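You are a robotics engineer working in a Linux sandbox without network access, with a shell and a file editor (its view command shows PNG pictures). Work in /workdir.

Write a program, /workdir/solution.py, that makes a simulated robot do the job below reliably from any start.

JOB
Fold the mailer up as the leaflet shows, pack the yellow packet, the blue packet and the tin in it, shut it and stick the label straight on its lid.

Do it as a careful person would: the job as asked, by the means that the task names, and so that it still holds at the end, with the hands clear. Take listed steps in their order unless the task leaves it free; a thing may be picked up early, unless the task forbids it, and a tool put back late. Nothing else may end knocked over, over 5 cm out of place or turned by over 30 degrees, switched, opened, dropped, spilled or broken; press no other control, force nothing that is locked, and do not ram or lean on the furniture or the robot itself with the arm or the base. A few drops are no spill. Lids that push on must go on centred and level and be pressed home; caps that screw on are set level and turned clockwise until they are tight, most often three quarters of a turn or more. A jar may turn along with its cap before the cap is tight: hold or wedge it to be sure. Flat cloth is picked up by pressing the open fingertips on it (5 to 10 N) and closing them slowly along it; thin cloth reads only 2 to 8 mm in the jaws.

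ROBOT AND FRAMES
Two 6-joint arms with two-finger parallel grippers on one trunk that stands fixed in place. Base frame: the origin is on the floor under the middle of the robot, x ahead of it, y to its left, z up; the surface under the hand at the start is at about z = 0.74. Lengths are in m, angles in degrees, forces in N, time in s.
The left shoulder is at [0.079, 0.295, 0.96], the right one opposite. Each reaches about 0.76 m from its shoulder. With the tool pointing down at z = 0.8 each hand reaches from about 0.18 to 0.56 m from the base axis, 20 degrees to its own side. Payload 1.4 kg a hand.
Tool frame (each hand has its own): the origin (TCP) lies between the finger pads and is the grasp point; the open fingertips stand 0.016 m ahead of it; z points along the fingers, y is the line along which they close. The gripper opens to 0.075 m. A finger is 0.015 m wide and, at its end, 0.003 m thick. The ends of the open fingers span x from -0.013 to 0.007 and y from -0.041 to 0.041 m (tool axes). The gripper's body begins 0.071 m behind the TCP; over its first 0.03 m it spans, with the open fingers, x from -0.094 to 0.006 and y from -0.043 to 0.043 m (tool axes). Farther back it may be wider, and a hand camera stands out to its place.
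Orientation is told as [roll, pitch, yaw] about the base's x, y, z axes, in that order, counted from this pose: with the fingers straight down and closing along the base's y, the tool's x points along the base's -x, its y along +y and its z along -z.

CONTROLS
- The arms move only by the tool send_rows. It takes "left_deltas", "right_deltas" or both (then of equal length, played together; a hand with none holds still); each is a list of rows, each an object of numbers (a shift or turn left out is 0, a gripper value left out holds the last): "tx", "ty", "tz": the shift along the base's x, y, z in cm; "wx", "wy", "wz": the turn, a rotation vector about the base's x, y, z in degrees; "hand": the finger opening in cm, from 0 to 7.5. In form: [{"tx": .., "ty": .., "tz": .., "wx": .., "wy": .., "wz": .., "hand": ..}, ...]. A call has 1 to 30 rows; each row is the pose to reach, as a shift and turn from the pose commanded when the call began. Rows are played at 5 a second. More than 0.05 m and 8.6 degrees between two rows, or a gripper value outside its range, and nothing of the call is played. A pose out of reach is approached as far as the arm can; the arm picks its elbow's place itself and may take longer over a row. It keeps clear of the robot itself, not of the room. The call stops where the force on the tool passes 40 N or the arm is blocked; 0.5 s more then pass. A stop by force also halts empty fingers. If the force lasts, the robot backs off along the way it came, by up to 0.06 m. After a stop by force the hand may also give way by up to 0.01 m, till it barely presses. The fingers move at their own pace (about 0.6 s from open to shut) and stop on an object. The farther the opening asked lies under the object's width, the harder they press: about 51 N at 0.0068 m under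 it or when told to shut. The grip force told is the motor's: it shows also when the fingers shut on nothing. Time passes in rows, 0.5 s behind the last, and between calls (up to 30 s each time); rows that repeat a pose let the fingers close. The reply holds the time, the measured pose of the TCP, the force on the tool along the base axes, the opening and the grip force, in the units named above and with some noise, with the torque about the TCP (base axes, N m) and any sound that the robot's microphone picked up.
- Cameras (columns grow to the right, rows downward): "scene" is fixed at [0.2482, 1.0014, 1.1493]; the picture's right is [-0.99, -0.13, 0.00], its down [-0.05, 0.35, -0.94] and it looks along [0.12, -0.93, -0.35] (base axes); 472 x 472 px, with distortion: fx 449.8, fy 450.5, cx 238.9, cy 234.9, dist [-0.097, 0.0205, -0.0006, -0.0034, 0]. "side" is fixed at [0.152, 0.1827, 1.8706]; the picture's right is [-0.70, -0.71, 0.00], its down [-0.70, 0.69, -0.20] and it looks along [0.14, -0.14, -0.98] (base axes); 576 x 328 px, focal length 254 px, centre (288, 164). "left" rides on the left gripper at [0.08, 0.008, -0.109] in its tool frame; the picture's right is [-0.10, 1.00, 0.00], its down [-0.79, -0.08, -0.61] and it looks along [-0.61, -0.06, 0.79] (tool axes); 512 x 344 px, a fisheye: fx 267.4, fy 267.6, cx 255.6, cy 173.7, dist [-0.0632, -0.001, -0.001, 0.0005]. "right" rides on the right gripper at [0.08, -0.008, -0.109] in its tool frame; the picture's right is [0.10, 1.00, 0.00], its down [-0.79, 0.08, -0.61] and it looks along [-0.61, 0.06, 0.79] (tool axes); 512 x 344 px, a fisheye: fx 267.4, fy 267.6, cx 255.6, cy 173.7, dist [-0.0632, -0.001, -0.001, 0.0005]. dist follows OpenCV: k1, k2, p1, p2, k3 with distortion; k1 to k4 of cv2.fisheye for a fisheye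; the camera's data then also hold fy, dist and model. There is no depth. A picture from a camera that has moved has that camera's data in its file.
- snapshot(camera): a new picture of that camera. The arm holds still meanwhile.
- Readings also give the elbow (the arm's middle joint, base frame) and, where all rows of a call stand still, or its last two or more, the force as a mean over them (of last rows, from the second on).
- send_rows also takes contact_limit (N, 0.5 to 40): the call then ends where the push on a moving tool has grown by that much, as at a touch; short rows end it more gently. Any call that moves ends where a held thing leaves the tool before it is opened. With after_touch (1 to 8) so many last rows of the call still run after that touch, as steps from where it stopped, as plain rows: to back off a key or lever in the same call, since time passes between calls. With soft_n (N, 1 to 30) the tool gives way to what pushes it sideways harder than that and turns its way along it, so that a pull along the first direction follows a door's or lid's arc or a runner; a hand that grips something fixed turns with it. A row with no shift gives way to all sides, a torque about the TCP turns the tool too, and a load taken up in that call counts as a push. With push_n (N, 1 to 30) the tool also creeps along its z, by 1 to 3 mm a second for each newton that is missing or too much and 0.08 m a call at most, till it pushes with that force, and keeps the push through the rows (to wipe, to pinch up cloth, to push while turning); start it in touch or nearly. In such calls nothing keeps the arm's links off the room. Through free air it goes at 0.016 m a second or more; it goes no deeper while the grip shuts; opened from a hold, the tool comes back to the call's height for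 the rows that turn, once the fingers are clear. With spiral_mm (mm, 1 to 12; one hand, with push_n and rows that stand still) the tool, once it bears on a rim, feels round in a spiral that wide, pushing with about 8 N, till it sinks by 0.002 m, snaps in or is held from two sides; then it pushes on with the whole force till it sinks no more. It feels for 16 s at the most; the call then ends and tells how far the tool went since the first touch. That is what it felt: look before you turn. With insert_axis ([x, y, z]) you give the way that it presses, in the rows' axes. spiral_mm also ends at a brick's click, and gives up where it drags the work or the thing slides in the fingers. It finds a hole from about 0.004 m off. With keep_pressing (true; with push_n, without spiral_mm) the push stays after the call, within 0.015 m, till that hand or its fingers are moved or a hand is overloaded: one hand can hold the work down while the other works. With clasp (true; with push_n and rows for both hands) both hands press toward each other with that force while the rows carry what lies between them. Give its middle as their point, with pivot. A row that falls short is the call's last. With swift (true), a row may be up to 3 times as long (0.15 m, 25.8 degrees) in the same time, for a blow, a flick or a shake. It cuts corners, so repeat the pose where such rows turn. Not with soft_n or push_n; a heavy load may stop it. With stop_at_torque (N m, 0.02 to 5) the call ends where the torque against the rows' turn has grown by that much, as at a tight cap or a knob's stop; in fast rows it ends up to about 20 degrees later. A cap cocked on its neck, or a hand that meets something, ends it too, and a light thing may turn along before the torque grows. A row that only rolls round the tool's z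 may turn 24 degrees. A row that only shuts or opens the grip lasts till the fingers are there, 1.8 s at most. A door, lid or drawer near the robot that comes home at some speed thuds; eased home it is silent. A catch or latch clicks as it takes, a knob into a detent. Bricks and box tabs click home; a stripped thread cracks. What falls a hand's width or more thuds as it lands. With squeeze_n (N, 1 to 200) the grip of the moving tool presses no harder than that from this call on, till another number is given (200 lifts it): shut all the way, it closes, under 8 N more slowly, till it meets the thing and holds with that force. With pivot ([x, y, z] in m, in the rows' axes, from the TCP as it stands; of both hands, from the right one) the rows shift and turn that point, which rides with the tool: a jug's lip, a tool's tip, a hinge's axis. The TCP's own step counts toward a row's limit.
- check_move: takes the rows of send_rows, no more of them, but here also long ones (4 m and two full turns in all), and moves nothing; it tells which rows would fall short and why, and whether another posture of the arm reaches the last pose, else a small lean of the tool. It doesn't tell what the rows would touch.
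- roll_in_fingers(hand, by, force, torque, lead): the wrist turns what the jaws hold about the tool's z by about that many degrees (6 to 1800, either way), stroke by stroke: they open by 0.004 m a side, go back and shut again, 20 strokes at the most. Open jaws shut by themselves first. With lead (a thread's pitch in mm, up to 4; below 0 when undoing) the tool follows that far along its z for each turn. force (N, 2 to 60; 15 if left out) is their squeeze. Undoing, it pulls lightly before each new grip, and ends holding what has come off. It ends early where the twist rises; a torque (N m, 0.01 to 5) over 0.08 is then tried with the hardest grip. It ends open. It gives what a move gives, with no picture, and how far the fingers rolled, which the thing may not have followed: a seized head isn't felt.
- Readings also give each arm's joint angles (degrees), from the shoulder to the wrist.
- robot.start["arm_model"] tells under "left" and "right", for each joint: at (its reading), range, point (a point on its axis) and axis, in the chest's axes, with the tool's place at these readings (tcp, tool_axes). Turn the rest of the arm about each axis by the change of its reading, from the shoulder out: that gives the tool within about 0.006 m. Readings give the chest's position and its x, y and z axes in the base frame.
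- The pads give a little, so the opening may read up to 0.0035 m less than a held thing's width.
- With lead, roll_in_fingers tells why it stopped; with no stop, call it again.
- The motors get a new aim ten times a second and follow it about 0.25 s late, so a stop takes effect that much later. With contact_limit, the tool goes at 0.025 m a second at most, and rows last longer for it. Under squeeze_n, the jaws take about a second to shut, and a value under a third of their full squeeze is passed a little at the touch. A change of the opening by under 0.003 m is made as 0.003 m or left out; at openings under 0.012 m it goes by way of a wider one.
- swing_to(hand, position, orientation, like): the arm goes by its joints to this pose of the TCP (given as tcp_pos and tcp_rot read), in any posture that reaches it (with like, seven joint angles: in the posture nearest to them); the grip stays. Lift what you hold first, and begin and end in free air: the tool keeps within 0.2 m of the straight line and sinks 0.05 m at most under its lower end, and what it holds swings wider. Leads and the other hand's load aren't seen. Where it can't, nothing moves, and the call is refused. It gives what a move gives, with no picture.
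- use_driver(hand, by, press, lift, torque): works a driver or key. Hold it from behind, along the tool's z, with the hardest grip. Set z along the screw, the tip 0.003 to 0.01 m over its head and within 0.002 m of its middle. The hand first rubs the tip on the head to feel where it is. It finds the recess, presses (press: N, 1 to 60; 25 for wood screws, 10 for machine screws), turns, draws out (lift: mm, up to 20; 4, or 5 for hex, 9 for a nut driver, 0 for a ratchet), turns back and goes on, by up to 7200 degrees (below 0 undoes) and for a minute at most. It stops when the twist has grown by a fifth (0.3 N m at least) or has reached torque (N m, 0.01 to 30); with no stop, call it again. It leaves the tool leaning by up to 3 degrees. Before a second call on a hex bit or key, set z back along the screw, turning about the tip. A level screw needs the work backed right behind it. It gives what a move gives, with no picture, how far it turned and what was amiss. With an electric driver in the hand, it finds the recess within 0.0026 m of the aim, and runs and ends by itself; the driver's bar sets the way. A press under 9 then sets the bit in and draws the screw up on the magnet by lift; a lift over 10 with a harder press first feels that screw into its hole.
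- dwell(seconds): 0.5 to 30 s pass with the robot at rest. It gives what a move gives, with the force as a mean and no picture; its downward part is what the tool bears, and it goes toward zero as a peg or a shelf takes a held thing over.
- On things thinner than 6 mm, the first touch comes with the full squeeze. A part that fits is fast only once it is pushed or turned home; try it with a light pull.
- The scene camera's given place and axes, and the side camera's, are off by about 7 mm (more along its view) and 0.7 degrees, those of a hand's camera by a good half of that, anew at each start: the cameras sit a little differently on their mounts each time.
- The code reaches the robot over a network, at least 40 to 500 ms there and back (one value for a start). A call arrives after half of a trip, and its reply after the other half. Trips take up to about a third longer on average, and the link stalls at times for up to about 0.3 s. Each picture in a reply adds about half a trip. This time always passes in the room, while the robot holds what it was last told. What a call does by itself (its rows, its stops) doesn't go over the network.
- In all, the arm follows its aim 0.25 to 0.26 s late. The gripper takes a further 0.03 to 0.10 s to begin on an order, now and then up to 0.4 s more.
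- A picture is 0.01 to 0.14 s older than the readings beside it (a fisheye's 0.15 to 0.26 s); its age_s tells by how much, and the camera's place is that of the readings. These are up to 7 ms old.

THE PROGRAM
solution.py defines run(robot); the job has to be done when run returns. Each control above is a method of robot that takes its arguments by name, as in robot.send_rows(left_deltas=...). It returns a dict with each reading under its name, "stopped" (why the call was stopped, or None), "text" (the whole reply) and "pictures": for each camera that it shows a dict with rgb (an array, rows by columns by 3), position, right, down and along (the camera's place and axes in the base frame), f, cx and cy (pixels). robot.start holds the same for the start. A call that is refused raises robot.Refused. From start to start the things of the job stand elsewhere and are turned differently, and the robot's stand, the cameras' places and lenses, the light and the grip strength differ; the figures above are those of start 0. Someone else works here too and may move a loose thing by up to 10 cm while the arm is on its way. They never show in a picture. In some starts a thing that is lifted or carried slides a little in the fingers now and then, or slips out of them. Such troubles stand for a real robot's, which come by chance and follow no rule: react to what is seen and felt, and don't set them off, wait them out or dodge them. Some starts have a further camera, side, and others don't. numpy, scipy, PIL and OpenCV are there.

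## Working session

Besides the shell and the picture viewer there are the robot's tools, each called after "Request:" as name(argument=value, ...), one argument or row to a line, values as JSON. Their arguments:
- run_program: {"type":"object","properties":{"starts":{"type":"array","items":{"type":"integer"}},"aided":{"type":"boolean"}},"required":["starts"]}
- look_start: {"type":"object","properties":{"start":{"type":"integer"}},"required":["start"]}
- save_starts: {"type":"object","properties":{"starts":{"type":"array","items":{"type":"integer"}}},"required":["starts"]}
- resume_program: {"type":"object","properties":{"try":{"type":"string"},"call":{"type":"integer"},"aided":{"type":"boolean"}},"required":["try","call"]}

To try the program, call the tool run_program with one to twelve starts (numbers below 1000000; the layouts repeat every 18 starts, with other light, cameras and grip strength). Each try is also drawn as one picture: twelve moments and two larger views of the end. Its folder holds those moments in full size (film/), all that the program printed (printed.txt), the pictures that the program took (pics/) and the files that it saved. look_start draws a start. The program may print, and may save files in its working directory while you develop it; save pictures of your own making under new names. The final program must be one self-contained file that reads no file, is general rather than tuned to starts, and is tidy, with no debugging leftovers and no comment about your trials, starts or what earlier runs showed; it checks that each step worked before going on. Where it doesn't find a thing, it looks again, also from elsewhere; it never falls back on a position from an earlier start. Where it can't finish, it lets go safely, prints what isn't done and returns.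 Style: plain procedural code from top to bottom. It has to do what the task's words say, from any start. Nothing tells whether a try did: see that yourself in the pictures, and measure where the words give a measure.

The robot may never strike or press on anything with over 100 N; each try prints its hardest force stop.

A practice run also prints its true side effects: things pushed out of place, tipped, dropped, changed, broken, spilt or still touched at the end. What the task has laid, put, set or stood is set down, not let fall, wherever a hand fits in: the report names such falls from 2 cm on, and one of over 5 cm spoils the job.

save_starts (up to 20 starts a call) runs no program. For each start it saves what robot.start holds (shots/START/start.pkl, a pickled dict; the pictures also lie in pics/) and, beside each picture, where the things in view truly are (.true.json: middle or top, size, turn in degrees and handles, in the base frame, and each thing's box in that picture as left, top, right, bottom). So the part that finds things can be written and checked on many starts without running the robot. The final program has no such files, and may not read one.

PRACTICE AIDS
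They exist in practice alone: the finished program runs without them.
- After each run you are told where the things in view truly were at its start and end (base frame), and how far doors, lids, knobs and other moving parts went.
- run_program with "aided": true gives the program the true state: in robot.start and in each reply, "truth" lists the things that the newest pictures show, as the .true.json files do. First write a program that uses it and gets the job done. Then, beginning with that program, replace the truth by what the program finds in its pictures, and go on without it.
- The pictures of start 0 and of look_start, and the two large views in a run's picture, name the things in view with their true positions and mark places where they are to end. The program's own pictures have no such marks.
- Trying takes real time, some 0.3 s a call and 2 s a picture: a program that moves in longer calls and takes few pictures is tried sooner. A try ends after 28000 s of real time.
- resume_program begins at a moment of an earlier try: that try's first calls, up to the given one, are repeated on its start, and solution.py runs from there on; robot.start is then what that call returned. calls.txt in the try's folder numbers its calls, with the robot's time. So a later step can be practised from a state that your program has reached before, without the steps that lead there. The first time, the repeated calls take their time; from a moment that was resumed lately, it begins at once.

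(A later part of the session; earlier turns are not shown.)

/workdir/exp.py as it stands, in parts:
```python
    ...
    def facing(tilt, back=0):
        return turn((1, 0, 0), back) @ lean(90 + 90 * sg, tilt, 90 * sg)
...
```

```bash
cd /workdir; cat src/d_fold.py src/dbg.py exp.py tools/build.py
```

```text
# ---------------------------------------------------------------- fingertip work in the mailer's frame (mm)

TIP = np.array([0, 0, 16.0])


def at(point, R, tip=TIP):
    return S["box"] @ tool(point, R, tip)


def pushing(x, y, z):
    return S["box"][:3, :3] @ np.array([x, y, z], float)


def use_tip(hand, tip=TIP):
    S["tip"][hand] = np.array(tip) / 1000


def tip_place(hand):
    return apply(inv(S["box"]) @ true_pose(hand), S["tip"][hand]) * 1000


def travel(hand, T, grip=None, **options):
    return go(hand, joint_path(hand, S["aim"][hand], T), grip, **options)


def press(hand, x, y, R, load, z=4.0):
    """Set the shut fingertips down from above and press with the given force."""
    use_tip(hand)
    go(hand, at((x, y, z + 7), R), 0, step=0.02, rest=0)
    return go(hand, [at((x, y, z), R), (at((x, y, z), R), pushing(*load))], step=0.003)


def let_up(hand, height=20):
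    T = S["aim"][hand]
    return go(hand, [T, shifted(T, UP * height / 1000)], step=0.02, rest=0)


def scoop(hand, x, y, heading, sg):
    """Get the rear finger under a flat edge: lift it by friction, then swing the fingertip's other corner under it."""
    corner = np.array([-7, -20 * sg, 16.0])
    ahead = np.array([cosd(heading), sind(heading), 0])
    edge = np.array([x, y, 0.0])
    use_tip(hand, corner)

    def place(forward, z, yaw, tilt, swing, push=0, down=0):
        R = lean(heading + sg * yaw, tilt, 90 * sg) @ turn((0, 1, 0), -swing)
        return at(edge + ahead * forward + UP * z, R, corner), pushing(*(ahead * push - UP * down))

    for yaw, tilt, push in ((9, 16, 3.5), (6, 12, 4.2), (13, 20, 3.5), (9, 10, 3.2)):
        level = (yaw, tilt, -5 - yaw * tilt / 57)
        travel(hand, place(-6, 30, *level)[0], 40, rest=0)
        go(hand, place(-6, 8, *level), step=0.02, rest=0)
        go(hand, [place(-6, 0, *level), place(-6, 0, *level, down=1.5)], step=0.003)
        edge[2] = tip_place(hand)[2]
        go(hand, place(0, 0, *level, push, 1.5), step=0.003)
        edge += ahead * ((tip_place(hand) - edge) @ ahead)
        go(hand, [place(0, 0, *level, push), place(0, 12, *level, push)], step=0.006)
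        go(hand, place(0, 12, yaw, tilt, 22, push), twist=4)
        sh(hand, "swung")  #DBG
        if (tip_place(hand) - edge) @ ahead < 5:
            go(hand, [place(0, 12, 0, 30, 22, push), place(4, 12, 0, 50, 22, 2), place(18, 14, 0, 50, 20)], step=0.006, rest=0)
            return
        go(hand, [place(-8, 16, yaw, tilt, 0), place(-8, 30, yaw, tilt, 0)], rest=0)
    raise Failed("no finger got under the card")


def arc(hinge, out, radius, angles, R, tip=TIP, push=0.0):
    """Waypoints that take a fingertip round a level hinge, pressing the way it goes."""
    hinge, out = np.array(hinge, float), np.array([*out, 0.0])
    return [(at(hinge + radius * (out * cosd(a) + UP * sind(a)), R, tip), pushing(*(push * (UP * cosd(a) - out * sind(a)))))
            for a in angles]


def draw_back(hand, distance):
    """Along the tool's own axis."""
    T = S["aim"][hand]
    return go(hand, [T, shifted(T, -T[:3, 2] * distance / 1000)], rest=0)


def fold_front():
    x, hinge, out = -28, (-28, -54, 1.4), (0, -1)
    hold = lean(-70, 35, -90)
    travel("left", at((x, 150, 60), hold), 0, rest=0)
    press("left", x, 150, hold, (0, -1, -11))
    scoop("right", x, -126, 90, 1)
    R, pad = lean(90, 55, 90), (0, -20, 16)
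    use_tip("right", pad)
    go("right", at((x, -105, 10), R, pad), step=0.006)
    let_up("left", 30)
    go("left", at((x, 5, 32), hold), rest=0)
    go("left", at((x, 5, 14), hold), step=0.008, rest=0)
    move({"left": [at((x, 5, 4), hold), (at((x, 5, 4), hold), pushing(0, -1.5, -12))],
          "right": [(at((x, -105, 10), R, pad), pushing(0, 0.5, 2))]}, step=0.003, rest=0)
    sh("right", "held")  #DBG
    go("right", arc(hinge, out, 52, range(30, 91, 15), R, pad, 3), step=0.012)
    sh("right", "up")  #DBG
    go("right", arc(hinge, out, 52, [70, 50, 35], R, pad), step=0.02, rest=0)
    draw_back("right", 45)
    let_up("left", 12)
    press("left", x, 42, hold, (0, -1, -10))
    sync()  #DBG
    use_tip("right")
    x, hinge = -10, (-10, -54, 1.4)
    go("right", [at((x, -135, 18), R), at((x, -110, 15), R)], 0, step=0.015, rest=0)
    R = lean(90, 48, 90)
    go("right", arc(hinge, out, 52, [30, 50], R) + arc(hinge, out, 52, range(70, 151, 20), R, push=2.5), step=0.015, rest=0)
    go("right", (S["aim"]["right"], pushing(0, 1.5, -6.5)))
    sh("right", "over")  #DBG
    let_up("left", 90)
    sh("right", "done")  #DBG


def fold_back():
    x, hinge, out = 0, (0, 54, 1.4), (0, 1)
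    travel("left", at((x, 304, 90), lean(-90, 20, -90)), 40, rest=0)
    scoop("left", x, 297.5, -90, -1)
    R, pad = lean(-77, 52, -90), (0, 20, 16)
    use_tip("left", pad)
    go("left", arc(hinge, out, 220, range(12, 113, 10), R, pad, 0.7), step=0.03)
    sh("left", "up")  #DBG
    go("left", arc(hinge, out, 220, [97, 82, 67], R, pad) + arc(hinge, out, 275, [60], R, pad))
    sh("left", "off")  #DBG
    sync()  #DBG
    use_tip("left")
    R = lean(-80, 60, -90)
    go("left", [at((x, 270, 180), R), at((x, 240, 70), R), at((x, 170, 28), R)], 0, rest=0)
    go("left", at((x, 105, 26), R), step=0.02)
    sh("left", "behind")  #DBG
    pin = [(S["aim"]["right"], S["push"]["right"])]
    for a, push, y, z, tilt, load in ((55, 0, 0, 0, 0, 0), (75, 1, 0, 0, 0, 0), (95, 2.5, 0, 0, 0, 0), (110, 2.5, -13, 28, 58, (2, -4)), (125, 2.5, -16, 27, 62, (2, -3)),
                                  (132, 2.5, -45, 27, 62, (1.5, -1)), (140, 3, -58, 22, 64, (0.5, 0)), (146, 8, -63, 20, 64, (0, 0))):
        T = arc(hinge, out, 55, [a], lean(-80, np.interp(a, [50, 110], [60, 42]), -90))[0][0]
        dip = np.interp(a, [55, 140, 146], [-20, 68, 85])
        pin = [(at((-10, y, z), lean(90, tilt, 90)), pushing(0, *load))] if tilt else pin
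        move({"left": [(T, pushing(0, -push * cosd(dip), -push * sind(dip)))], "right": pin}, step=0.012)
    sh("left", "over")  #DBG
    S["reply"] = S["robot"].dwell(seconds=10)
    sh("left", "over")  #DBG
    R = lean(-80, 45, -90)
    go("left", arc(hinge, out, 58, [140, 120, 100, 80, 60], R), step=0.015, rest=0)
    draw_back("left", 60)
    draw_back("right", 40)
    sh("left", "done")  #DBG


def hold_front(hand):
    """Take the front wall by its faces, leaning away from the other side."""
    sg = SIDE[hand]
    grasp = at((45 * sg, -56, 52), lean(90 + 90 * sg, 38), (0, 0, 0))
    use_tip(hand)
    travel(hand, shifted(grasp, UP * 0.06 - grasp[:3, 2] * 0.02), 45, rest=0)
    go(hand, grasp, step=0.02)
    go(hand, grasp, 0)
    S["aim"][hand] = true_pose(hand)
    sh(hand, "grasp")  #DBG


def hold_lid(hand):
    """Take the lid by its upper corner and stand the back wall upright."""
    sg = SIDE[hand]

    def grasp(y, angle, back=0):
        R = turn((1, 0, 0), angle - 90) @ lean(90 + 90 * sg, 30, 180)
        return at(np.array([62 * sg, y, 158]) - R[:, 2] * back, R)

    use_tip(hand)
    travel(hand, grasp(88, 90, 80), OPEN, rest=0)
    go(hand, grasp(88, 88), step=0.02)
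    go(hand, [(grasp(88, 88), np.zeros(3), w) for w in (60, 45, 30, 20, 10, 0)])
    sh(hand, "lid")  #DBG
    go(hand, [(grasp(88, 88), -3 * UP), (grasp(54, 91), -4 * UP)], step=0.01)
    sh(hand, "upright")  #DBG


def carry(hand, places, load=2):
    """Lead the held mailer through the given poses."""
    grasp = inv(S["box"]) @ S["aim"][hand]
    path, before = [], S["box"]
    for place in places:
        path += [(between(before, place, s) @ grasp, -load * UP) for s in np.linspace(0, 1, int(gap(before, place)[1] / 15) + 2)[1:]]
        before = place
    S["box"] = before
    return go(hand, path, step=0.02, twist=5)


def fold_ears(hand):
    sg = SIDE[hand]
    use_tip(hand)
    for end, first, last in ((-1, (-45, 35), (-5, 60)), (1, (0, 51), (-30, 62))):
        def place(angle, radius=40, push=0):
            z = np.interp(angle, [0, 80, 136], [22, 30, 15])
            heading, tilt = (np.interp(angle, [-22, 140], pair) for pair in zip(first, last))
            point = (sg * (87.3 + radius * cosd(angle)), end * (57 - radius * sind(angle)), z)
            return at(point, lean(90 + sg * (90 + heading), tilt, 85 * sg)), pushing(-sg * push * sind(angle), -end * push * cosd(angle), 0)

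        start = place(-25, radius=42)[0]
        travel(hand, shifted(start, pushing(0.05 * sg, 0, 0.05)), 0, rest=0)
        go(hand, [shifted(start, pushing(0.03 * sg, 0, 0.005)), start], step=0.02, rest=0)
        go(hand, [place(a, push=1.5) for a in (0, 30, 60, 90)], step=0.012)
        sh(hand, "ear")  #DBG
        go(hand, [place(a, push=1.2) for a in (115, 136)], step=0.012, rest=10)
        sh(hand, "ear")  #DBG
        go(hand, [place(a) for a in (115, 90)] + [shifted(place(90)[0], pushing(0.07 * sg, 0, 0.02))], step=0.02, rest=0)
    sh(hand, "ears")  #DBG


def fold_side(hand):
    sg, holder, y = SIDE[hand], OTHER[hand], -24

    def facing(tilt, back=0):
        return turn((1, 0, 0), back) @ lean(90 + 90 * sg, tilt, 90 * sg)

    level, R = S["box"], facing(52)
    use_tip(hand)
    travel(hand, at((sg * 262, y, 60), R), 0, rest=0)
    pivot = pose(p=(-0.0907 * sg, 0, 0))
    carry(holder, [level @ pivot @ pose(turn((0, 1, 0), -10 * sg)) @ inv(pivot)])
    sh(holder, "tilted")  #DBG
    tilted, S["box"] = S["box"], level
    go(hand, [at((sg * 262, y, 16), R), at((sg * 225, y, 16), R)], step=0.02)
    S["box"] = tilted
    carry(holder, [level], 5)
    sh(hand, "under")  #DBG
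    hinge, out = (sg * 90.7, y, 1.4), (sg, 0)
    go(hand, arc(hinge, out, 130, [20, 35], R, push=1), step=0.02)
    sh(hand, "raised")  #DBG
    go(hand, arc(hinge, out, 128, [50, 65], R, push=1) + arc(hinge, out, 126, [80, 94], facing(45, 10), push=1), step=0.02)
    sh(hand, "raised")  #DBG
    for angle, tilt, back, opening, radius in ((12, 42, 12, 75, 58), (35, 32, 15, 75, 58), (60, 22, 18, 75, 57), (90, 8, 20, 75, 56), (115, 2, 20, 68, 54), (140, 0, 20, 48, 50), (160, 0, 20, 30, 45), (180, 0, 20, 11, 40)):
        tip = (0, sg * opening / 2, 16)
        point = (sg * (86 - radius * sind(angle) - 3 * (angle > 100)), y, 77 + radius * cosd(angle))
        go(hand, (at(point, facing(tilt, back), tip), pushing(-2 * sg * cosd(min(angle, 90)), 0, -2 * sind(angle)), opening), step=0.012, twist=5)
        sh(hand, "roll %d" % angle)  #DBG


import pickle
np.set_printoptions(precision=4, suppress=True, linewidth=200)
def angles(t=None):
    t=t or S['reply'].get('truth') or []
    m=[x for x in t if x['name']=='mailer']
    return ' '.join(f"{''.join(w[0] for w in x['name'].split()[1:]) if x['name']!='mailer lid' else 'lid'}={x['now']:.0f}" for x in t if abs(x.get('now',0))>2.5)+(" |%.0f %.0f %.0f %.0f t%.0f"%(*np.array(m[0]['centre'])*1000,m[0]['yaw'],m[0]['tilt']) if m else '')
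def sh(h,tag=''):
    pt=S['tip'][h]*1000
    f=lambda T:apply(inv(S['box'])@T,np.array(pt)/1000)*1000
    j=lambda v,n=0:','.join('%.*f'%(n,x) for x in v)
    print(tag,h[0],'t%.0f'%S['reply']['clock'],j(f(true_pose(h))),'e',j(f(true_pose(h))-f(S['aim'][h])),'F',j(force(h)@S['box'][:3,:3]),'w%.1f'%width(h),angles())
def dump():
    print('STATE',repr({k:{h:np.round(S[k][h],6).tolist() for h in HANDS} for k in ('offset','mount','slack','sent','aim')}|{'box':np.round(S['box'],6).tolist()}))
import base64, zlib
class Counter:
    def __init__(s,r,n=0): s.r=r; s.n=n; s.start=r.start; s.Refused=r.Refused
    def __getattr__(s,k):
        f=getattr(s.r,k)
        def g(**kw):
            s.n+=1; o=f(**kw)
            for l in o.get('text','').splitlines():
                if l and not l.startswith(('left_','right_','clock','chest','truth','right joints','left joints','picture','scene','left:','right:')): print('!!',l[:170])
            if 'truth' in o: S['truth']=o['truth']
            return o
        return g
def checkpoint(name):
    st={k:v for k,v in S.items() if k not in ('robot',)}; st['calls']=S['robot'].n
    st['reply']={k:v for k,v in S['reply'].items() if k!='pictures'}
    pickle.dump(st,open(f'ck_{name}.pkl','wb')); print('CK',name,S['robot'].n)
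def restore(robot):
    S.clear(); S.update(pickle.loads(zlib.decompress(base64.b64decode(CKPT)))); S['robot']=Counter(robot,S['calls'])
    S.setdefault('grip',{h:float(np.clip(round(width(h)),0,75)) for h in HANDS}); S.setdefault('push',{h:np.zeros(3) for h in HANDS}); S.setdefault('tip',{h:np.array([0,0,.016]) for h in HANDS})

def FB(*f): return S['box'][:3,:3]@np.array(f,float)
def tip(h): return apply(inv(S['box'])@true_pose(h),S['tip'][h])*1000
def tbox():
    m=[x for x in S['truth'] if x['name']=='mailer']
    return on_table(*m[0]['centre'][:2],m[0]['yaw']) if m else None
def sync():
    if 'tcorr' not in S: S['tcorr']=S['box']@inv(tbox())
    if tbox() is not None: S['box']=S['tcorr']@tbox()
def ang(n): return [x['now'] for x in S['truth'] if x['name']=='mailer '+n]
def fest(h):
    """force at the tip from the joints' deflection, box frame"""
    q=ik(h,read_pose(h))[0]; qc=ik(h,S['sent'][h])[0]; J=jacobian(h,q,apply(read_pose(h),S['tip'][h]))[:,:3]
    w=1/(LAG*STIFFNESS); return np.linalg.lstsq(J*w[:,None],(qc-q)*STIFFNESS*w,rcond=None)[0]@S['box'][:3,:3]
def both(paths,grips=None,**o): return move({h:joint_path(h,S['aim'][h],T) for h,T in paths.items()},grips,**o)
def A(): return angles().split('|')[0]
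def cen(n):
    r=[x['centre'] for x in S['truth'] if x['name']=='mailer '+n]
    return np.array(r[0]) if r else np.full(3,np.nan)
def run(robot):
    restore(robot); robot=S['robot']; sync(); sg=1; hand='right'
    def facing(tilt, back=0):
        return turn((1, 0, 0), back) @ lean(90 + 90 * sg, tilt, 90 * sg)
    def sh2(t):
        a=[ang('right '+n)[0] if ang('right '+n) else np.nan for n in('outer wall','wall top','inner wall')]; c=np.cumsum(a)
        print(t,'t%.1f w%.1f'%(S['reply']['clock'],width(hand)),a,'X %.2f z %.2f'%(90.8+cosd(c)@[73.08,6.6,73.9],1.5+sind(c)@[73.08,6.6,73.9]),force(hand).round(),tip_place(hand).round())
    go('left',(S['aim']['left'],-5*UP))
    use_tip(hand)
    go(hand,at((87.5,17,30),facing(0,40)),14,step=.005,squeeze_n=200); sh2('in')
    for t in (5,8,11):
        go(hand,at((87.5+t*.5,17,30),facing(-t,40)),twist=2); sh2('tilt %d'%t)
    T=at((93,17,23),facing(-11,40))
    go(hand,T,step=.002); sh2('touch')
    use_tip(hand,(6,0,-66))
    for f in (5,10,16,22):
        go(hand,(T,pushing(0,0,-f)),rest=3); sh2('press %d'%f)
    go(hand,T); sh2('off'); checkpoint('palm')
    go(hand,at((87.5,17,35),facing(0,40)),30); sh2('open')
#!/usr/bin/env python3
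"""build.py [ckpt.pkl] : src/[a-z]_*.py + dbg + exp.py -> solution.py"""
import sys,glob,base64,zlib,pickle
s=''.join(open(f).read() for f in sorted(glob.glob('/workdir/src/?_*.py')))+open('/workdir/src/dbg.py').read()
if len(sys.argv)>1:
    b=open(sys.argv[1],'rb').read(); s+=f'\nCKPT={base64.b64encode(zlib.compress(b))!r}\n'; print('resume at call',pickle.loads(b)['calls'])
s+='\n'+open('/workdir/exp.py').read()
open('/workdir/solution.py','w').write(s); compile(s,'solution.py','exec')
```

```bash
cd /workdir; cat src/b_blank.py; cat tools/design.py; cat tools/dry.py tools/tracer.py
```

```text
# ---------------------------------------------------------------- the flat blank

CARD = 0.0027
HALF_OUTLINE = [
    (10, -126), (87.3, -126), (87.3, -124), (113, -123), (137.5, -108), (137.5, -55.5), (164, -55.5), (164, -52),
    (170.5, -51), (241.5, -48), (241.5, -37), (244, -36), (244, -19), (241.5, -18), (241.5, 18), (244, 19), (244, 36),
    (241.5, 37), (241.5, 48), (170.5, 51), (164, 52), (164, 55.5), (137.5, 55.5), (137.5, 108), (113, 123), (87.3, 124),
    (82, 128), (95, 133), (110, 141), (125, 153), (138, 166), (143.5, 175), (143.5, 202), (80, 224), (79.3, 231),
    (75, 232), (75, 278), (72, 287), (65, 294.5), (55, 297.5)]
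OUTLINE = np.array(HALF_OUTLINE + [(-x, y) for x, y in HALF_OUTLINE[::-1]]) / 1000
CELL = 0.005
GRID = np.stack(np.meshgrid(np.arange(-0.15, 1.05, CELL), np.arange(-0.75, 0.8, CELL), [TABLE], indexing="ij"), -1)[:, :, 0]


def along_edges(polygon, spacing):
    """Points along an anticlockwise polygon, with the direction of the edge at each."""
    points, directions = [], []
    for a, b in zip(polygon, np.roll(polygon, -1, 0)):
        count = int(np.linalg.norm(b - a) / spacing)
        points += [a + (b - a) * (i + 0.5) / count for i in range(count)]
        directions += [unit(b - a)] * count
    return np.array(points), np.array(directions)


def pink_evidence(view):
    """The table from above: +1 where it shows pink, -1 where it shows something else, 0 where it is hidden."""
    pixels = project(view, GRID)
    seen = sample(view["light"], pixels) > 0.5 * np.percentile(view["light"], 70)
    return (np.clip((sample(view["pink"], pixels) - 0.17) * 12, -1, 1) * seen).astype(np.float32)


def search_blank(views):
    """The blank's rough pose, and the share of it that the pictures show pink."""
    evidence = np.clip(sum(map(pink_evidence, views)), -1, 1)
    half, best = 66, (-np.inf, None)
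    for yaw in range(0, 360, 4):
        shape = np.zeros((2 * half + 1,) * 2, np.float32)
        corners = OUTLINE @ turn(UP, yaw)[:2, :2].T / CELL + half
        cv2.fillPoly(shape, [np.round(corners[:, ::-1] * 16).astype(np.int32)], 1, shift=4)
        rim = cv2.dilate(shape, np.ones((9, 9))) - shape
        scores = cv2.matchTemplate(evidence, shape - 0.7 * rim, cv2.TM_CCORR)
        i, j = np.unravel_index(scores.argmax(), scores.shape)
        if scores[i, j] > best[0]:
            share = (shape * (evidence[i:i + 2 * half + 1, j:j + 2 * half + 1] > 0)).sum() / shape.sum()
            best = (scores[i, j], on_table(*GRID[i + half, j + half, :2], yaw), share)
    return best[1:]


def pink_edges(view, pixels, normals, reach):
    """How far along each normal the picture turns from pink to plain, and whether it does."""
    steps = np.arange(-reach - 3, reach + 3.1, 0.5)
    probe = pixels[:, None] + normals[:, None] * steps[:, None]
    pink, light = sample(view["pink"], probe, np.nan), sample(view["light"], probe)
    drop = np.nan_to_num(pink[:, 4:-8] - pink[:, 8:-4])
    drop *= (light[:, 12:] > 0.7 * light[:, :-12]) & (pink[:, :-12] > 0.2) & (pink[:, 12:] < 0.17) & (light[:, :-12] > 35)
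    rows, j = np.arange(len(drop)), np.clip(drop.argmax(1), 1, drop.shape[1] - 2)
    before, peak, after = drop[rows, j - 1], drop[rows, j], drop[rows, j + 1]
    fine = np.clip(0.5 * (before - after) / np.minimum(before - 2 * peak + after, -1e-6), -1, 1)
    return steps[6:-6][j] + 0.5 * fine, peak > 0.08


def image_normals(view, points, tangents, outward, T=None):
    pixels = project(view, points, T)
    t = project(view, points + tangents * 1e-3, T) - pixels
    normals = t[:, ::-1] * [1, -1] / (np.linalg.norm(t, axis=1, keepdims=True) + 1e-9)
    flip = ((project(view, points + outward * 1e-3, T) - pixels) * normals).sum(1) < 0
    normals[flip] *= -1
    return pixels, normals


def fit_blank(view, blank):
    """The camera's pose in the blank's frame from the outline, with its weight matrix; None if it does not fit."""
    points, tangents = along_edges(OUTLINE, 0.004)
    keep = (abs(points[:, 0]) > 0.011) | (points[:, 1] > 0)
    points = np.c_[points, np.full(len(points), CARD / 2)][keep]
    tangents = np.c_[tangents, np.zeros(len(tangents))][keep]
    T = inv(blank) @ view["pose"]
    for reach in (24, 16, 10, 6, 4, 3):
        pixels, normals = image_normals(view, points, tangents, np.cross(tangents, UP), T)
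        offsets, good = pink_edges(view, pixels, normals, reach)
        if good.sum() < 100:
            return None
        target = (pixels + normals * offsets[:, None])[good]

        def misfit(x):
            errors = ((project(view, points[good], T @ nudge(x)) - target) * normals[good]).sum(1)
            return np.r_[errors, x[3:] * 50]

        fit = least_squares(misfit, np.zeros(6), loss="soft_l1", f_scale=reach / 6, x_scale=0.01, max_nfev=8)
        T = T @ nudge(fit.x)
    if np.median(abs(fit.fun)) > 0.55:
        return None
    spread = np.linalg.inv(fit.jac.T @ fit.jac) * 1.0 ** 2 + np.diag([0.002] * 3 + [0.0006] * 3) ** 2
    return T, np.linalg.cholesky(np.linalg.inv(spread)).T


# ---------------------------------------------------------------- calibration of the arms on the blank

def solve_calibration(shots, blanks):
    """Joint offsets, camera mounts and the blank's poses that explain all shots; returns the last shot's misfit."""
    prior = np.tile(np.r_[np.radians([1.5, 1.5, 1.5, 3, 2, 3]), np.radians([0.4] * 3), [0.004] * 3], 2)

    def misfit(x):
        errors = [x[:24] / prior]
        for hand, q, T, weight, index in shots:
            arm = x[12 * HANDS.index(hand):][:12]
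            D = inv(on_table(*x[24 + 3 * index:][:3]) @ T) @ camera_pose(hand, q, arm[:6], arm[6:])
            errors.append(weight @ np.r_[cv2.Rodrigues(D[:3, :3])[0].ravel(), D[:3, 3]])
        return np.concatenate(errors)

    start = np.concatenate([np.r_[S["offset"][h], S["mount"][h]] for h in HANDS] + [flat(b) for b in blanks])
    scale = np.r_[prior, [0.01, 0.01, 1] * len(blanks)]
    fit = least_squares(misfit, start, x_scale=scale, max_nfev=8)
    return fit.x, np.linalg.norm(fit.fun[-6:])


def keep_calibration(x, blanks):
    for i, hand in enumerate(HANDS):
        S["aim"][hand] = fk(hand, ik(hand, S["aim"][hand])[0] - S["offset"][hand] + x[12 * i:12 * i + 6])
        S["offset"][hand], S["mount"][hand] = x[12 * i:12 * i + 6], x[12 * i + 6:12 * i + 12]
    blanks[:] = [on_table(*b) for b in x[24:].reshape(-1, 3)]
    S["box"] = blanks[-1]


def parked(hand):
    return pose(axes((0.25, 0, -1), (-1, 0, 0)), (0.3, -0.42 * SIDE[hand], 0.98))


def calibration_poses(hand, count):
    """Varied, reachable poses in free air from which the hand's camera sees the blank."""
    rng = np.random.default_rng(1)
    middle = apply(S["box"], (0, 0.05, 0))
    out = unit((middle - shoulder(hand)) * [1, 1, 0])
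    found = []
    for _ in range(1500):
        z = turn(UP, rng.uniform(-100, 100)) @ out * np.tan(np.radians(rng.uniform(0, 50))) - UP
        R = axes(z, turn(UP, rng.uniform(-105, 105)) @ -out)
        sight = R @ unit((-0.4, 0, 0.9))
        if sight[2] > -0.6:
            continue
        camera = middle + sight * rng.uniform(0.22, 0.3) / sight[2] + np.r_[rng.uniform(-0.04, 0.04, 2), 0]
        T = pose(R, camera - R @ (0.08, 0, -0.109))
        q, margin = ik(hand, T)
        lowest = apply(T, [(0, 0.04, 0.016), (0, -0.04, 0.016), (-0.094, 0, -0.06), (0.1, 0, -0.11)])
        if margin > 12 and lowest[:, 2].min() > TABLE + 0.11 and 0.22 < lowest[:, 0].min() and lowest[:, 0].max() < 0.57:
            if (lowest[:, 1] * SIDE[hand]).max() < 0.2:
                found.append((q, T))
    if len(found) < count:
        raise Failed("no place to look at the blank from")
    joints = np.array([q for q, _ in found]) * [2, 1.5, 1, 1, 1, 0.7]
    chosen = [int(np.linalg.norm(joints - joints.mean(0), axis=1).argmin())]
    while len(chosen) < count:
        chosen.append(int(np.linalg.norm(joints[:, None] - joints[chosen], axis=2).min(1).argmax()))
    order = chosen[:1]
    while len(order) < count:
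        order.append(min(set(chosen) - set(order), key=lambda i: abs(joints[i] - joints[order[-1]]).max()))
    return [found[i][1] for i in order]


def glide(hand, T, grip=None):
    """Through free air, by the joints, never lower than the lower end."""
    floor = min(S["aim"][hand][2, 3], T[2, 3])
    path = [shifted(P, UP * max(0, floor - P[2, 3])) for P in joint_path(hand, S["aim"][hand], T)]
    return go(hand, path, grip, rest=4)


def calibrate():
    """Find the blank, and learn from pictures of it how far each arm's readings are off."""
    move({h: joint_path(h, S["aim"][h], parked(h)) for h in HANDS}, {h: OPEN for h in HANDS})
    S["box"], share = search_blank([look("scene"), look("left"), look("right")])
    if share < 0.4:
        S["box"] = on_table(0.42, 0, -90)
    shots, blanks = [], []
    for hand in HANDS:
        for T in calibration_poses(hand, 8):
            glide(hand, T)
            view = look(hand)
            guess = S["box"]
            fit = fit_blank(view, guess) if any(s[0] == hand for s in shots) else None
            if fit is None:
                guess = search_blank([view])[0]
                fit = fit_blank(view, guess)
            if fit is None:
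                print("#DBG no fit")
                continue
            blanks += [] if blanks else [guess]
            x, misfit = solve_calibration(shots + [(hand, view["joints"], *fit, len(blanks) - 1)], blanks)
            if misfit > 7:  # the blank has been moved
                blanks.append(on_table(*flat(view["pose"] @ inv(fit[0]))))
                x, misfit = solve_calibration(shots + [(hand, view["joints"], *fit, len(blanks) - 1)], blanks)
            shots.append((hand, view["joints"], *fit, len(blanks) - 1))
            keep_calibration(x, blanks)
            print("#DBG cal", hand, round(misfit, 1), len(blanks), np.round(np.degrees(S["offset"][hand]), 1), np.round(flat(S["box"]), 4))
        glide(hand, parked(hand))
        if sum(s[0] == hand for s in shots) < 5:
            raise Failed("the blank was not seen well enough")
"""offline clearance model. from design import *"""
import glob,sys,numpy as np
exec(''.join(open(f).read() for f in sorted(glob.glob('/workdir/src/?_*.py'))))
from scipy.spatial import ConvexHull
np.set_printoptions(precision=1,suppress=True,linewidth=200)
S.update(offset={h:np.zeros(6) for h in HANDS})
LEV=[(16,-7,2),(0,-20,5),(-15,-33,9),(-35,-50,17),(-55,-90,22),(-62,-90,22)]  # z, xmin, thickness
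def _hull(V):
    V=np.array(V,float); H=ConvexHull(V); E=np.unique(np.round(H.equations,6),axis=0)
    pts=[]
    for tri in H.simplices:
        a,b,c=V[tri]; n=int(max(np.linalg.norm(b-a),np.linalg.norm(c-a),np.linalg.norm(c-b))/14)+1
        pts+=[a+(b-a)*i/n+(c-a)*j/n for i in range(n+1) for j in range(n+1-i)]
    pts=np.array(pts); _,i=np.unique(np.round(pts/9),axis=0,return_index=True)
    return V,E,np.r_[V,pts[i]]
def _box(x,y,z): return [(a,b,c) for a in x for b in y for c in z]
FING={s:[_hull([(x,s*y,z) for z,x0,t in pr for x in (x0,6) for y in (0,t)]) for pr in (LEV[0:3],LEV[2:4],LEV[3:6])] for s in (1,-1)}
BODY=[_hull(_box((-94,6),(-43,43),(-62,-90))),_hull([(-44+30*np.cos(a),30*np.sin(a),z) for a in np.arange(8)*np.pi/4 for z in (-88,-190)]),
      _hull(_box((-20,70),(-14,14),(-110,-126))),_hull(_box((66,100),(-24,24),(-100,-132)))]
def parts(w): return [(V,E,P,np.array([0,s*w/2,0])) for s in (1,-1) for V,E,P in FING[s]]+[(V,E,P,np.zeros(3)) for V,E,P in BODY]
def sdf(T,w,P,skip=0):
    """mm distance of base points P (m) from gripper at T, opening w mm; skip=1 leaves out the last 31 mm of the fingers, 2 the last 51"""
    Q=(P-T[:3,3])@T[:3,:3]*1000; d=np.full(len(Q),999.)
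    for i,(V,E,_,o) in enumerate(parts(w)):
        if i<6 and i%3<skip: continue
        d=np.minimum(d,((Q-o)@E[:,:3].T+E[:,3]).max(1))
    return d
_pc={}
def gpoints(T,w,verts=False):
    k=(round(w),verts)
    if k not in _pc: _pc[k]=np.vstack([(V if verts else P)+o for V,E,P,o in parts(w)])/1000
    return apply(T,_pc[k])
def links(h,T):
    p=chain(h,ik(h,T)[0])[0]; return [(p[0],p[1],.042),(p[1],p[2],.038),(p[2],p[3],.038)]
def capd(L,P):
    d=np.full(len(P),999.)
    for a,b,r in L:
        t=np.clip((P-a)@(b-a)/((b-a)@(b-a)),0,1); d=np.minimum(d,(np.linalg.norm(P-a-t[:,None]*(b-a),axis=1)-r)*1000)
    return d
def _samples(poly):
    poly=np.array(poly,np.float32); P=[*poly]+[a+(b-a)*s for a,b in zip(poly,np.roll(poly,-1,0)) for s in np.arange(0,1,5/np.linalg.norm(b-a))]
    lo,hi=poly.min(0),poly.max(0)
    P+=[(x,y) for x in np.arange(lo[0]+6,hi[0],12) for y in np.arange(lo[1]+6,hi[1],12) if cv2.pointPolygonTest(poly,(float(x),float(y)),False)>0]
    return np.c_[np.array(P)/1000,np.full(len(P),CARD/2)]
SAMP={n:_samples(p[3]) for n,p in PANELS.items()}
def check(box,angles,hands,touch={},extra=None):
    """hands: {h:(T,w mm)}; touch: {h:{panel: skip level}} -> dict of clearances (mm) and joint margins (deg)"""
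    F=folded(angles); out={}
    PP={n:apply(box@F[n],SAMP[n]) for n in PANELS}; allp=np.vstack(list(PP.values())); idx=np.cumsum([0]+[len(v) for v in PP.values()])
    L={h:links(h,T) for h,(T,w) in hands.items()}
    for h,(T,w) in hands.items():
        d=np.minimum(sdf(T,w,allp),capd(L[h][1:],allp))-1.35; best=(999,'')
        for i,n in enumerate(PP):
            m=d[idx[i]:idx[i+1]].min(); k=touch.get(h,{}).get(n,0)
            if k: m=99 if k>2 else sdf(T,w,PP[n],k).min()-1.35+(4 if k==1 else 0)
            if m<best[0]: best=(m,n)
        out[h[0]+' card']=best
        V=gpoints(T,w,True); far=((V-T[:3,3])@T[:3,2])<-0.03
        out[h[0]+' table']=(min((V[far,2].min()-TABLE)*1000,min((min(a[2],b[2])-r-TABLE)*1000 for a,b,r in L[h][1:])),'')
        P=np.vstack([V]+[[b] for a,b,r in L[h][1:]]); r=np.r_[np.zeros(len(V)),.04,.04]
        e=np.c_[P[:,0]-.145,abs(P[:,1])-.45,abs(P[:,2]-.865)-.03]; out[h[0]+' plate']=((np.linalg.norm(np.maximum(e,0),axis=1)+np.minimum(e.max(1),0)-r).min()*1000,'')
        q,m=ik(h,T); out[h[0]+' joint']=(m,'q%d'%(np.minimum(q-LIMITS[:,0],LIMITS[:,1]-q).argmin()+1) if q[2]+BEND-.3>np.radians(m)+1e-6 else 'far')
        if extra is not None: out[h[0]+' extra']=(min(sdf(T,w,extra).min(),capd(L[h][1:],extra).min()),'')
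    if len(hands)==2:
        (a,(Ta,wa)),(b,(Tb,wb))=hands.items(); Pa,Pb=gpoints(Ta,wa),gpoints(Tb,wb)
        C=np.vstack([np.linspace(p,q,8) for p,q,r in L[b]])
        out['hands']=(min(sdf(Ta,wa,Pb).min(),capd(L[a],Pb).min(),capd(L[b],Pa).min(),capd(L[a],C).min()-40),'')
    return out
WANT={'card':10,'table':12,'plate':35,'joint':14,'hands':35,'extra':20}
def worst(states):
    W={}
    for i,s in enumerate(states):
        for k,(v,n) in check(*s).items():
            if k not in W or v<W[k][0]: W[k]=(v,n,i)
    return W
def cost(states,want=WANT):
    c=0
    for s in states:
        for k,(v,n) in check(*s).items():
            w=want[k.split()[-1]]; c+=max(0,1-v/w)**2+0.01*np.exp(-np.clip(v/w,0,9))
    return c
def report(states): print('  '.join(f'{k}={v:.0f}{"("+n+")" if n else ""}@{i}' for k,(v,n,i) in worst(states).items() if v<60))
def optimise(f,x0,sig,iters=30,pop=24,seed=0,extra=lambda x:0,want=WANT):
    rng=np.random.default_rng(seed); m=np.array(x0,float); C=np.diag(np.array(sig,float)**2); best=(cost(f(m),want)+extra(m),m)
    for _ in range(iters):
        X=rng.multivariate_normal(m,C,pop); c=np.array([cost(f(x),want)+extra(x) for x in X]); o=c.argsort()[:pop//4]
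        if c[o[0]]<best[0]: best=(c[o[0]],X[o[0]])
        D=X[o]-m; C=.75*C+.25*D.T@D/len(D); m=X[o].mean(0)
    print('cost %.2f'%best[0],np.round(best[1]).astype(int).tolist()); report(f(best[1])); return best[1]
def draw(states,name='/workdir/tmp/a.png',eye=(1,0.0,0.75),size=330,k=520,cols=4):
    ims=[]; R=axes(-np.array(eye,float),cross(-np.array(eye,float),UP)*1.0)
    for box,angles,hands,*_ in states:
        F=folded(angles); c=box[:3,3]+[0,0,.08]; polys=[]
        for n,p in PANELS.items(): polys.append((apply(box@F[n],np.c_[np.array(p[3])/1000,np.zeros(len(p[3]))]),(190,160,250),0))
        for h,(T,w) in hands.items():
            for V,E,P,o in parts(w): polys.append((apply(T,(V+o)/1000),(200,120,60) if h=='left' else (60,170,60),1))
            for a,b,r in links(h,T)[1:]: polys.append((np.vstack([p+r*np.array([np.cos(t)*R[:,0]+np.sin(t)*R[:,1] for t in np.arange(8)*np.pi/4]) for p in (a,b)]),(210,210,210),1))
        im=np.full((size,size,3),255,np.uint8)
        for P,col,hull in sorted(polys,key=lambda p:-(p[0].mean(0)@R[:,2])+(0 if p[0][:,2].max()>TABLE+.005 else -9)):
            px=(((P-c)@R)[:,:2]*k+size/2).astype(np.int32); px=cv2.convexHull(px) if hull else px
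            cv2.fillPoly(im,[px],col); cv2.polylines(im,[px],True,(0,0,0))
        ims.append(im)
    ims+=[ims[0]*0]*(-len(ims)%cols); cv2.imwrite(name,np.vstack([np.hstack(ims[i:i+cols]) for i in range(0,len(ims),cols)]))
LAB={0:(0.346,-0.384,-119),2:(0.405,-0.336,-126),5:(0.266,-0.317,-97),9:(0.372,-0.199,-118),10:(0.268,-0.288,-102),11:(.467,-.322,-115),13:(0.399,-0.279,-112),15:(.566,-.298,-123),16:(0.425,-0.234,-127),17:(.532,-.321,-107)}
def feeder(s):
    T=on_table(*LAB[s]); return apply(T,np.array([(x,y,.077) for x in np.linspace(-.06,.06,7) for y in np.linspace(-.021,.097,7)]+[(x,-.045,.077) for x in (-.03,0,.03)]+[(-.06,y,z) for y in np.linspace(-.021,.097,7) for z in (.01,.04)]))
FEED=np.vstack([feeder(s) for s in (9,10,13,15,16)])
def spatula(heading,psi,phi,sigma,sgn):
    fwd=np.array([cosd(heading),sind(heading),0]); R=axes(-UP,sgn*cross(fwd,-UP))
    return turn(UP,sgn*psi)@R@turn((1,0,0),-sgn*phi)@turn((0,1,0),-sigma)
def grasp(angles,panel,x,y,heading,roll): return folded(angles)[panel]@tool((x,y,1.35),lean(heading,90,roll),(0,0,0))
#!/usr/bin/env python3
"""dry.py : run solution.py (with embedded checkpoint) on a fake ideal robot; reports joint limits only"""
import sys,io,contextlib,os
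os.chdir('/workdir/tmp')
g={}; exec(open('/workdir/solution.py').read(),g); S=g['S']; np=g['np']
class Fake:
    start={}; Refused=Exception
    def reply(s):
        r=dict(S['reply']); r['stopped']=None; r.setdefault('clock',0); r['text']=''; [r.setdefault(h+k,v) for h in g['HANDS'] for k,v in (('_ft_force',[0,0,0]),('_grip_width',0))]; S.setdefault('truth',[]); r={k:v for k,v in r.items() if 'out of reach' not in k}
        for h in g['HANDS']:
            q=g['ik'](h,S['aim'][h])[0]-S['offset'][h]; T=g['fk'](h,q)
            r[h+'_tcp_pos']=T[:3,3]; r[h+'_tcp_rot']=g['Rotation'].from_matrix(T[:3,:3]@np.diag([-1.,1,-1])).as_euler('xyz',degrees=True)
        return r
    def send_rows(s,**k):
        for h in g['HANDS']:
            if h+'_deltas' in k and 'hand' in k[h+'_deltas'][-1]: W[h]=k[h+'_deltas'][-1]['hand']*10
            low[h]=min(low[h],g['spare'](h,S['aim'][h]))
        return s.reply()
    def dwell(s,**k): return s.reply()
W={h:1000*0.04 for h in g['HANDS']}
low={h:99 for h in g['HANDS']}
g['look']=lambda n:None; g['sync']=lambda:None; g['checkpoint']=lambda n:None
o=io.StringIO()
try:
    with contextlib.redirect_stdout(o): g['run'](Fake())
finally:
    L=o.getvalue().splitlines(); lim=[l for l in L if 'limit' in l]
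    if len(sys.argv)>1: print('\n'.join(l for l in L if 'limit' not in l))
    print('limits:',len(lim),lim[:2],lim[-1:],{h:round(v) for h,v in low.items()})
"""trace.py: run solution.py on the ideal robot, recording all true waypoints; check(angles_fn) gives clearances"""
import sys,io,contextlib,os
sys.path.insert(0,'/workdir/tools')
import design as D
import numpy as np
def record(patch=None):
    os.chdir('/workdir/tmp'); g={}; exec(open('/workdir/solution.py').read(),g); S=g['S']; log=[]; tag=['start']
    class Fake:
        start={}; Refused=Exception
        def reply(s):
            r=dict(S['reply']); r['stopped']=None; r['text']=''; r={k:v for k,v in r.items() if 'out of reach' not in k}
            for h in g['HANDS']:
                T=g['fk'](h,g['ik'](h,S['aim'][h])[0]-S['offset'][h])
                r[h+'_tcp_pos']=T[:3,3]; r[h+'_tcp_rot']=g['Rotation'].from_matrix(T[:3,:3]@np.diag([-1.,1,-1])).as_euler('xyz',degrees=True)
                r[h+'_grip_width']=max(S['grip'][h],2.5)/1000
            return r
        def send_rows(s,**k): return s.reply()
        def dwell(s,**k): return s.reply()
    g['look']=lambda n:None; g['sync']=lambda:None; g['checkpoint']=lambda n:None
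    g['sh']=lambda h,t='':log.append(t)
    move=g['move']
    def move2(paths,grips=None,**o):
        S['grip'].update(grips or {}); cur={h:(S['aim'][h],S['grip'][h]) for h in g['HANDS']}
        for i in range(max(map(len,paths.values()))):
            nxt=dict(cur)
            for h,p in paths.items():
                e=p[min(i,len(p)-1)]; e=e if isinstance(e,tuple) else (e,0); nxt[h]=(e[0],e[2] if len(e)>2 else cur[h][1])
            n=int(max(max(g['gap'](cur[h][0],nxt[h][0])[0]/.02,g['gap'](cur[h][0],nxt[h][0])[1]/8) for h in cur))+1
            for s in np.arange(1,n+1)/n: log.append((S['box'].copy(),{h:(g['between'](cur[h][0],nxt[h][0],s),cur[h][1]+(nxt[h][1]-cur[h][1])*s) for h in cur}))
            cur=nxt
        return move(paths,None,**o)
    g['move']=move2
    if patch: patch(g)
    with contextlib.redirect_stdout(io.StringIO()): g['run'](Fake())
    seg=[];cur=[]
    for e in log:
        if isinstance(e,str): seg.append((e,cur)); cur=[]
        else: cur.append(e)
    return [s for s in seg+[('end',cur)] if s[1]]
def show(fn,patch=None):
    """fn(tag)->(angles,touch)"""
    for tag,st in record(patch):
        a,t=fn(tag); print('%-10s'%tag,end=' '); D.report([(b,a,h,t) for b,h in st])
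```

```bash
cd /workdir; cat runs/048_start5/printed.txt; ls runs/048_start5 runs/048_start5/film
```

```text
in t400.0 w14.5 [89.9, 69.4, 108.9] X 82.43 z 3.05 [-2. -2.  1.] [88. 19. 32.]
tilt 5 t401.9 w14.5 [89.8, 69.2, 107.3] X 80.12 z 3.20 [-0.  0.  0.] [87. 19. 33.]
tilt 8 t403.6 w13.3 [90.3, 68.7, 111.2] X 84.51 z 3.04 [-2. -3.  1.] [89. 18. 33.]
tilt 11 t405.4 w14.7 [90.3, 68.8, 111.2] X 84.64 z 3.03 [-3. -6.  1.] [88. 17. 33.]
touch t407.5 w14.8 [90.3, 68.9, 111.1] X 84.63 z 3.02 [-1. -2.  4.] [88. 17. 33.]
press 5 t409.4 w15.0 [90.3, 69.6, 110.4] X 84.61 z 2.95 [-3. -4.  8.] [ 75. -39.  89.]
press 10 t411.4 w14.9 [90.3, 70.0, 110.0] X 84.59 z 2.90 [-1. -1. 13.] [ 75. -40.  88.]
press 16 t413.3 w15.0 [90.3, 72.6, 107.5] X 84.63 z 2.62 [-1. -2. 17.] [ 74. -41.  85.]
press 22 t415.2 w15.4 [90.3, 74.0, 106.2] X 84.71 z 2.47 [-1. -3. 21.] [ 74. -43.  81.]
off t418.2 w15.4 [90.3, 74.2, 106.0] X 84.70 z 2.45 [-3. -5.  2.] [ 75. -39.  86.]
CK palm 164
open t419.9 w30.4 [89.8, 73.7, 105.5] X 83.44 z 2.57 [ 1.  2. -1.] [ 89. -39.  92.]
runs/048_start5:
calls.txt
ck_palm.pkl
film
film.png
printed.txt
solution.py

runs/048_start5/film:
00_394s.png
01_394s.png
02_394s.png
03_418s.png
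04_418s.png
05_418s.png
06_418s.png
07_418s.png
08_418s.png
09_420s.png
10_420s.png
11_420s.png
```

View /workdir/runs/048_start5/film.png

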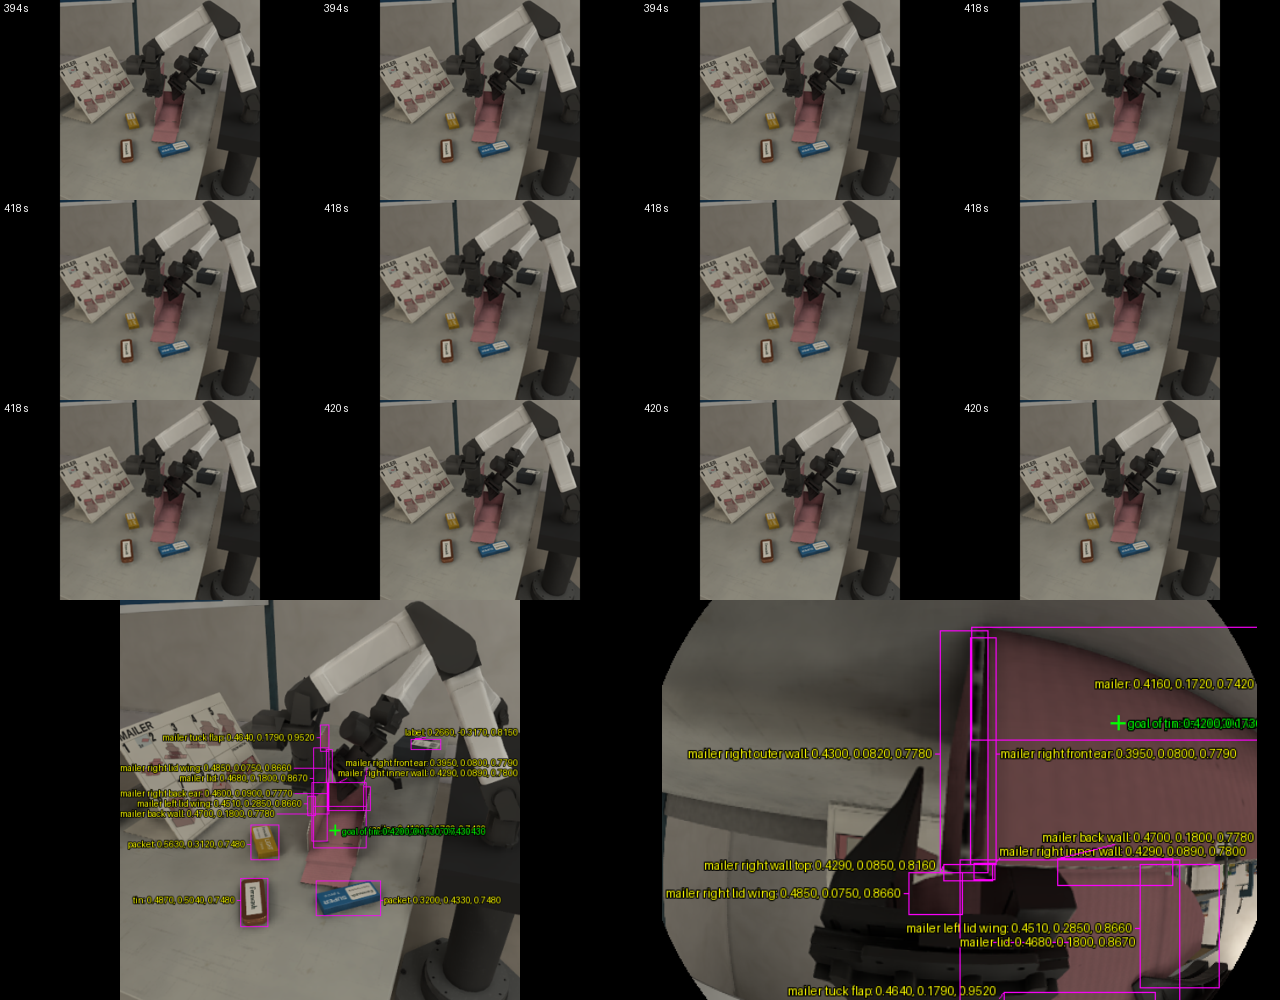

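```bash
cd /workdir; tail -5 runs/048_start5/calls.txt | cut -c1-200; python3 -c "
import pickle
s=pickle.load(open('runs/048_start5/ck_palm.pkl','rb'))
for t in s['truth']: print({k:v for k,v in t.items() if k not in ('box',)})
print(s['reply']['text'][:1500])
"
```

```text
161 411.4 s send_rows
162 413.3 s send_rows
163 415.2 s send_rows
164 418.2 s send_rows
165 419.9 s send_rows
{'name': 'mailer', 'centre': [0.415, 0.172, 0.742], 'size': [0.181, 0.108, 0.003], 'yaw': -82.0, 'tilt': 0, 'foot_top_z': [0.74, 0.744]}
{'name': 'packet', 'centre': [0.563, 0.312, 0.748], 'size': [0.116, 0.046, 0.016], 'yaw': 127.0, 'tilt': 0, 'foot_top_z': [0.74, 0.756]}
{'name': 'mailer inside', 'top': [0.419, 0.173, 0.743], 'size': [0.137, 0.081], 'yaw': -82.0}
{'name': 'packet', 'centre': [0.32, 0.433, 0.748], 'size': [0.116, 0.046, 0.016], 'yaw': 40.0, 'tilt': 0, 'foot_top_z': [0.74, 0.756]}
{'name': 'tin', 'centre': [0.487, 0.504, 0.748], 'size': [0.116, 0.046, 0.016], 'yaw': 121.0, 'tilt': 0, 'foot_top_z': [0.74, 0.756]}
{'name': 'label', 'centre': [0.266, -0.317, 0.815], 'size': [0.06, 0.09, 0.0], 'yaw': -97.0, 'tilt': 0, 'foot_top_z': [0.814, 0.816]}
{'name': 'mailer right outer wall', 'centre': [0.429, 0.083, 0.779], 'moves': 'turns', 'axis': [-0.99, -0.15, 0.01], 'pivot': [0.429, 0.082, 0.742], 'now': 90.3, 'shut_open': [90.0, 0.0]}
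{'name': 'mailer right inner wall', 'centre': [0.428, 0.089, 0.781], 'handles': [[0.428, 0.089, 0.752]], 'moves': 'turns', 'axis': [-0.99, -0.15, 0.01], 'pivot': [0.428, 0.089, 0.817], 'now': 106.0, 'shut_open': [90.0, 0.0]}
{'name': 'mailer right back ear', 'centre': [0.458, 0.09, 0.777], 'handles': [[0.441, 0.088, 0.774]], 'moves': 'turns', 'axis': [-0.02, 0.0, -1.0], 'pivot': [0.482, 0.094, 0.779], 'now': 90.0, 'shut_open': [90.0, 0.0]}
{'name': 'mailer right wall top', 'centre': [0.429, 0.086, 0.816], 'moves': 'turns', 'axis': [-0.99, -0.15, 0.01], 'pivot': [0.429, 0.083, 0.815], 'now': 74.2, 'shut_open': [90.0, 0.0]}
{'name': 'mailer right front ear', 'centre': [0.394, 0.081, 0.78], 'handles': [[0.412, 0.083, 0.778]], 'moves': 'turns', 'axis': [-0.12, -0.02, 0.99], 'pivot': [0.37, 0.077, 0.779], 'now': 90.0, 'shut_open': [90.0, 0.0]}
{'name': 'mailer left lid wing', 'centre': [0.452, 0.285, 0.866], 'handles': [[0.447, 0.314, 0.876]], 'moves': 'turns', 'axis': [-0.05, -0.01, 1.0], 'pivot': [0.456, 0.259, 0.865], 'now': 0.5, 'shut_open': [90.0, 0.0]}
{'name': 'mailer tuck flap', 'centre': [0.463, 0.179, 0.952], 'handles': [[0.461, 0.179, 0.977]], 'moves': 'turns', 'axis': [0.15, -0.99, 0.0], 'pivot': [0.465, 0.18, 0.919], 'now': 0.8, 'shut_open': [90.0, 0.0]}
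{'name': 'mailer lid', 'centre': [0.468, 0.18, 0.867], 'moves': 'turns', 'axis': [0.15, -0.99, 0.0], 'pivot': [0.47, 0.18, 0.814], 'now': 4.0, 'shut_open': [90.0, 0.0]}
{'name': 'mailer back wall', 'centre': [0.469, 0.18, 0.778], 'moves': 'turns', 'axis': [0.15, -0.99, 0.0], 'pivot': [0.469, 0.18, 0.741], 'now': 89.3, 'shut_open': [90.0, 0.0]}
{'name': 'mailer right lid wing', 'centre': [0.483, 0.075, 0.866], 'handles': [[0.487, 0.046, 0.876]], 'moves': 'turns', 'axis': [0.05, 0.01, -1.0], 'pivot': [0.479, 0.101, 0.865], 'now': 0.0, 'shut_open': [90.0, 0.0]}
clock: 418.2
left_tcp_pos: [0.4563, 0.2462, 0.9138]
left_tcp_rot: [-2.4, 31.4, 98.3]
left_ft_force: [-0.5, 2.1, 3.4]
left_mean force: [0.88, 2.42, 4.53]
left_ft_torque: [-0.33, -0.06, -0.31]
left_grip_width: 0.0021
left_finger_force: 57.0
left_joint angles: [-10.3, 26.9, 0.0, 97.4, 54.1, 58.6, 89.0]
left_elbow: [0.1972, 0.3251, 1.195]
right_tcp_pos: [0.4374, 0.0908, 0.7807]
right_tcp_rot: [-7.4, -39.9, 8.4]
right_ft_force: [-2.2, -3.8, 2.8]
right_mean force: [-3.19, -4.97, 1.99]
right_ft_torque: [0.74, -0.07, 0.6]
right_grip_width: 0.0154
right_finger_force: 14.5
right_joint angles: [53.0, 56.8, 0.0, 70.8, 26.9, 122.6, 39.7]
right_elbow: [0.205, -0.1081, 1.1051]
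right joints allow a turn about the tool's z of: [70.0, -160.0]
chest position: [-0.0001, -0.0001, 0.96]
chest axes: [[1.0, 0.0, 0.0001], [0.0, 1.0, 0.0001], [-0.0001, -0.0001, 1.0]]
```

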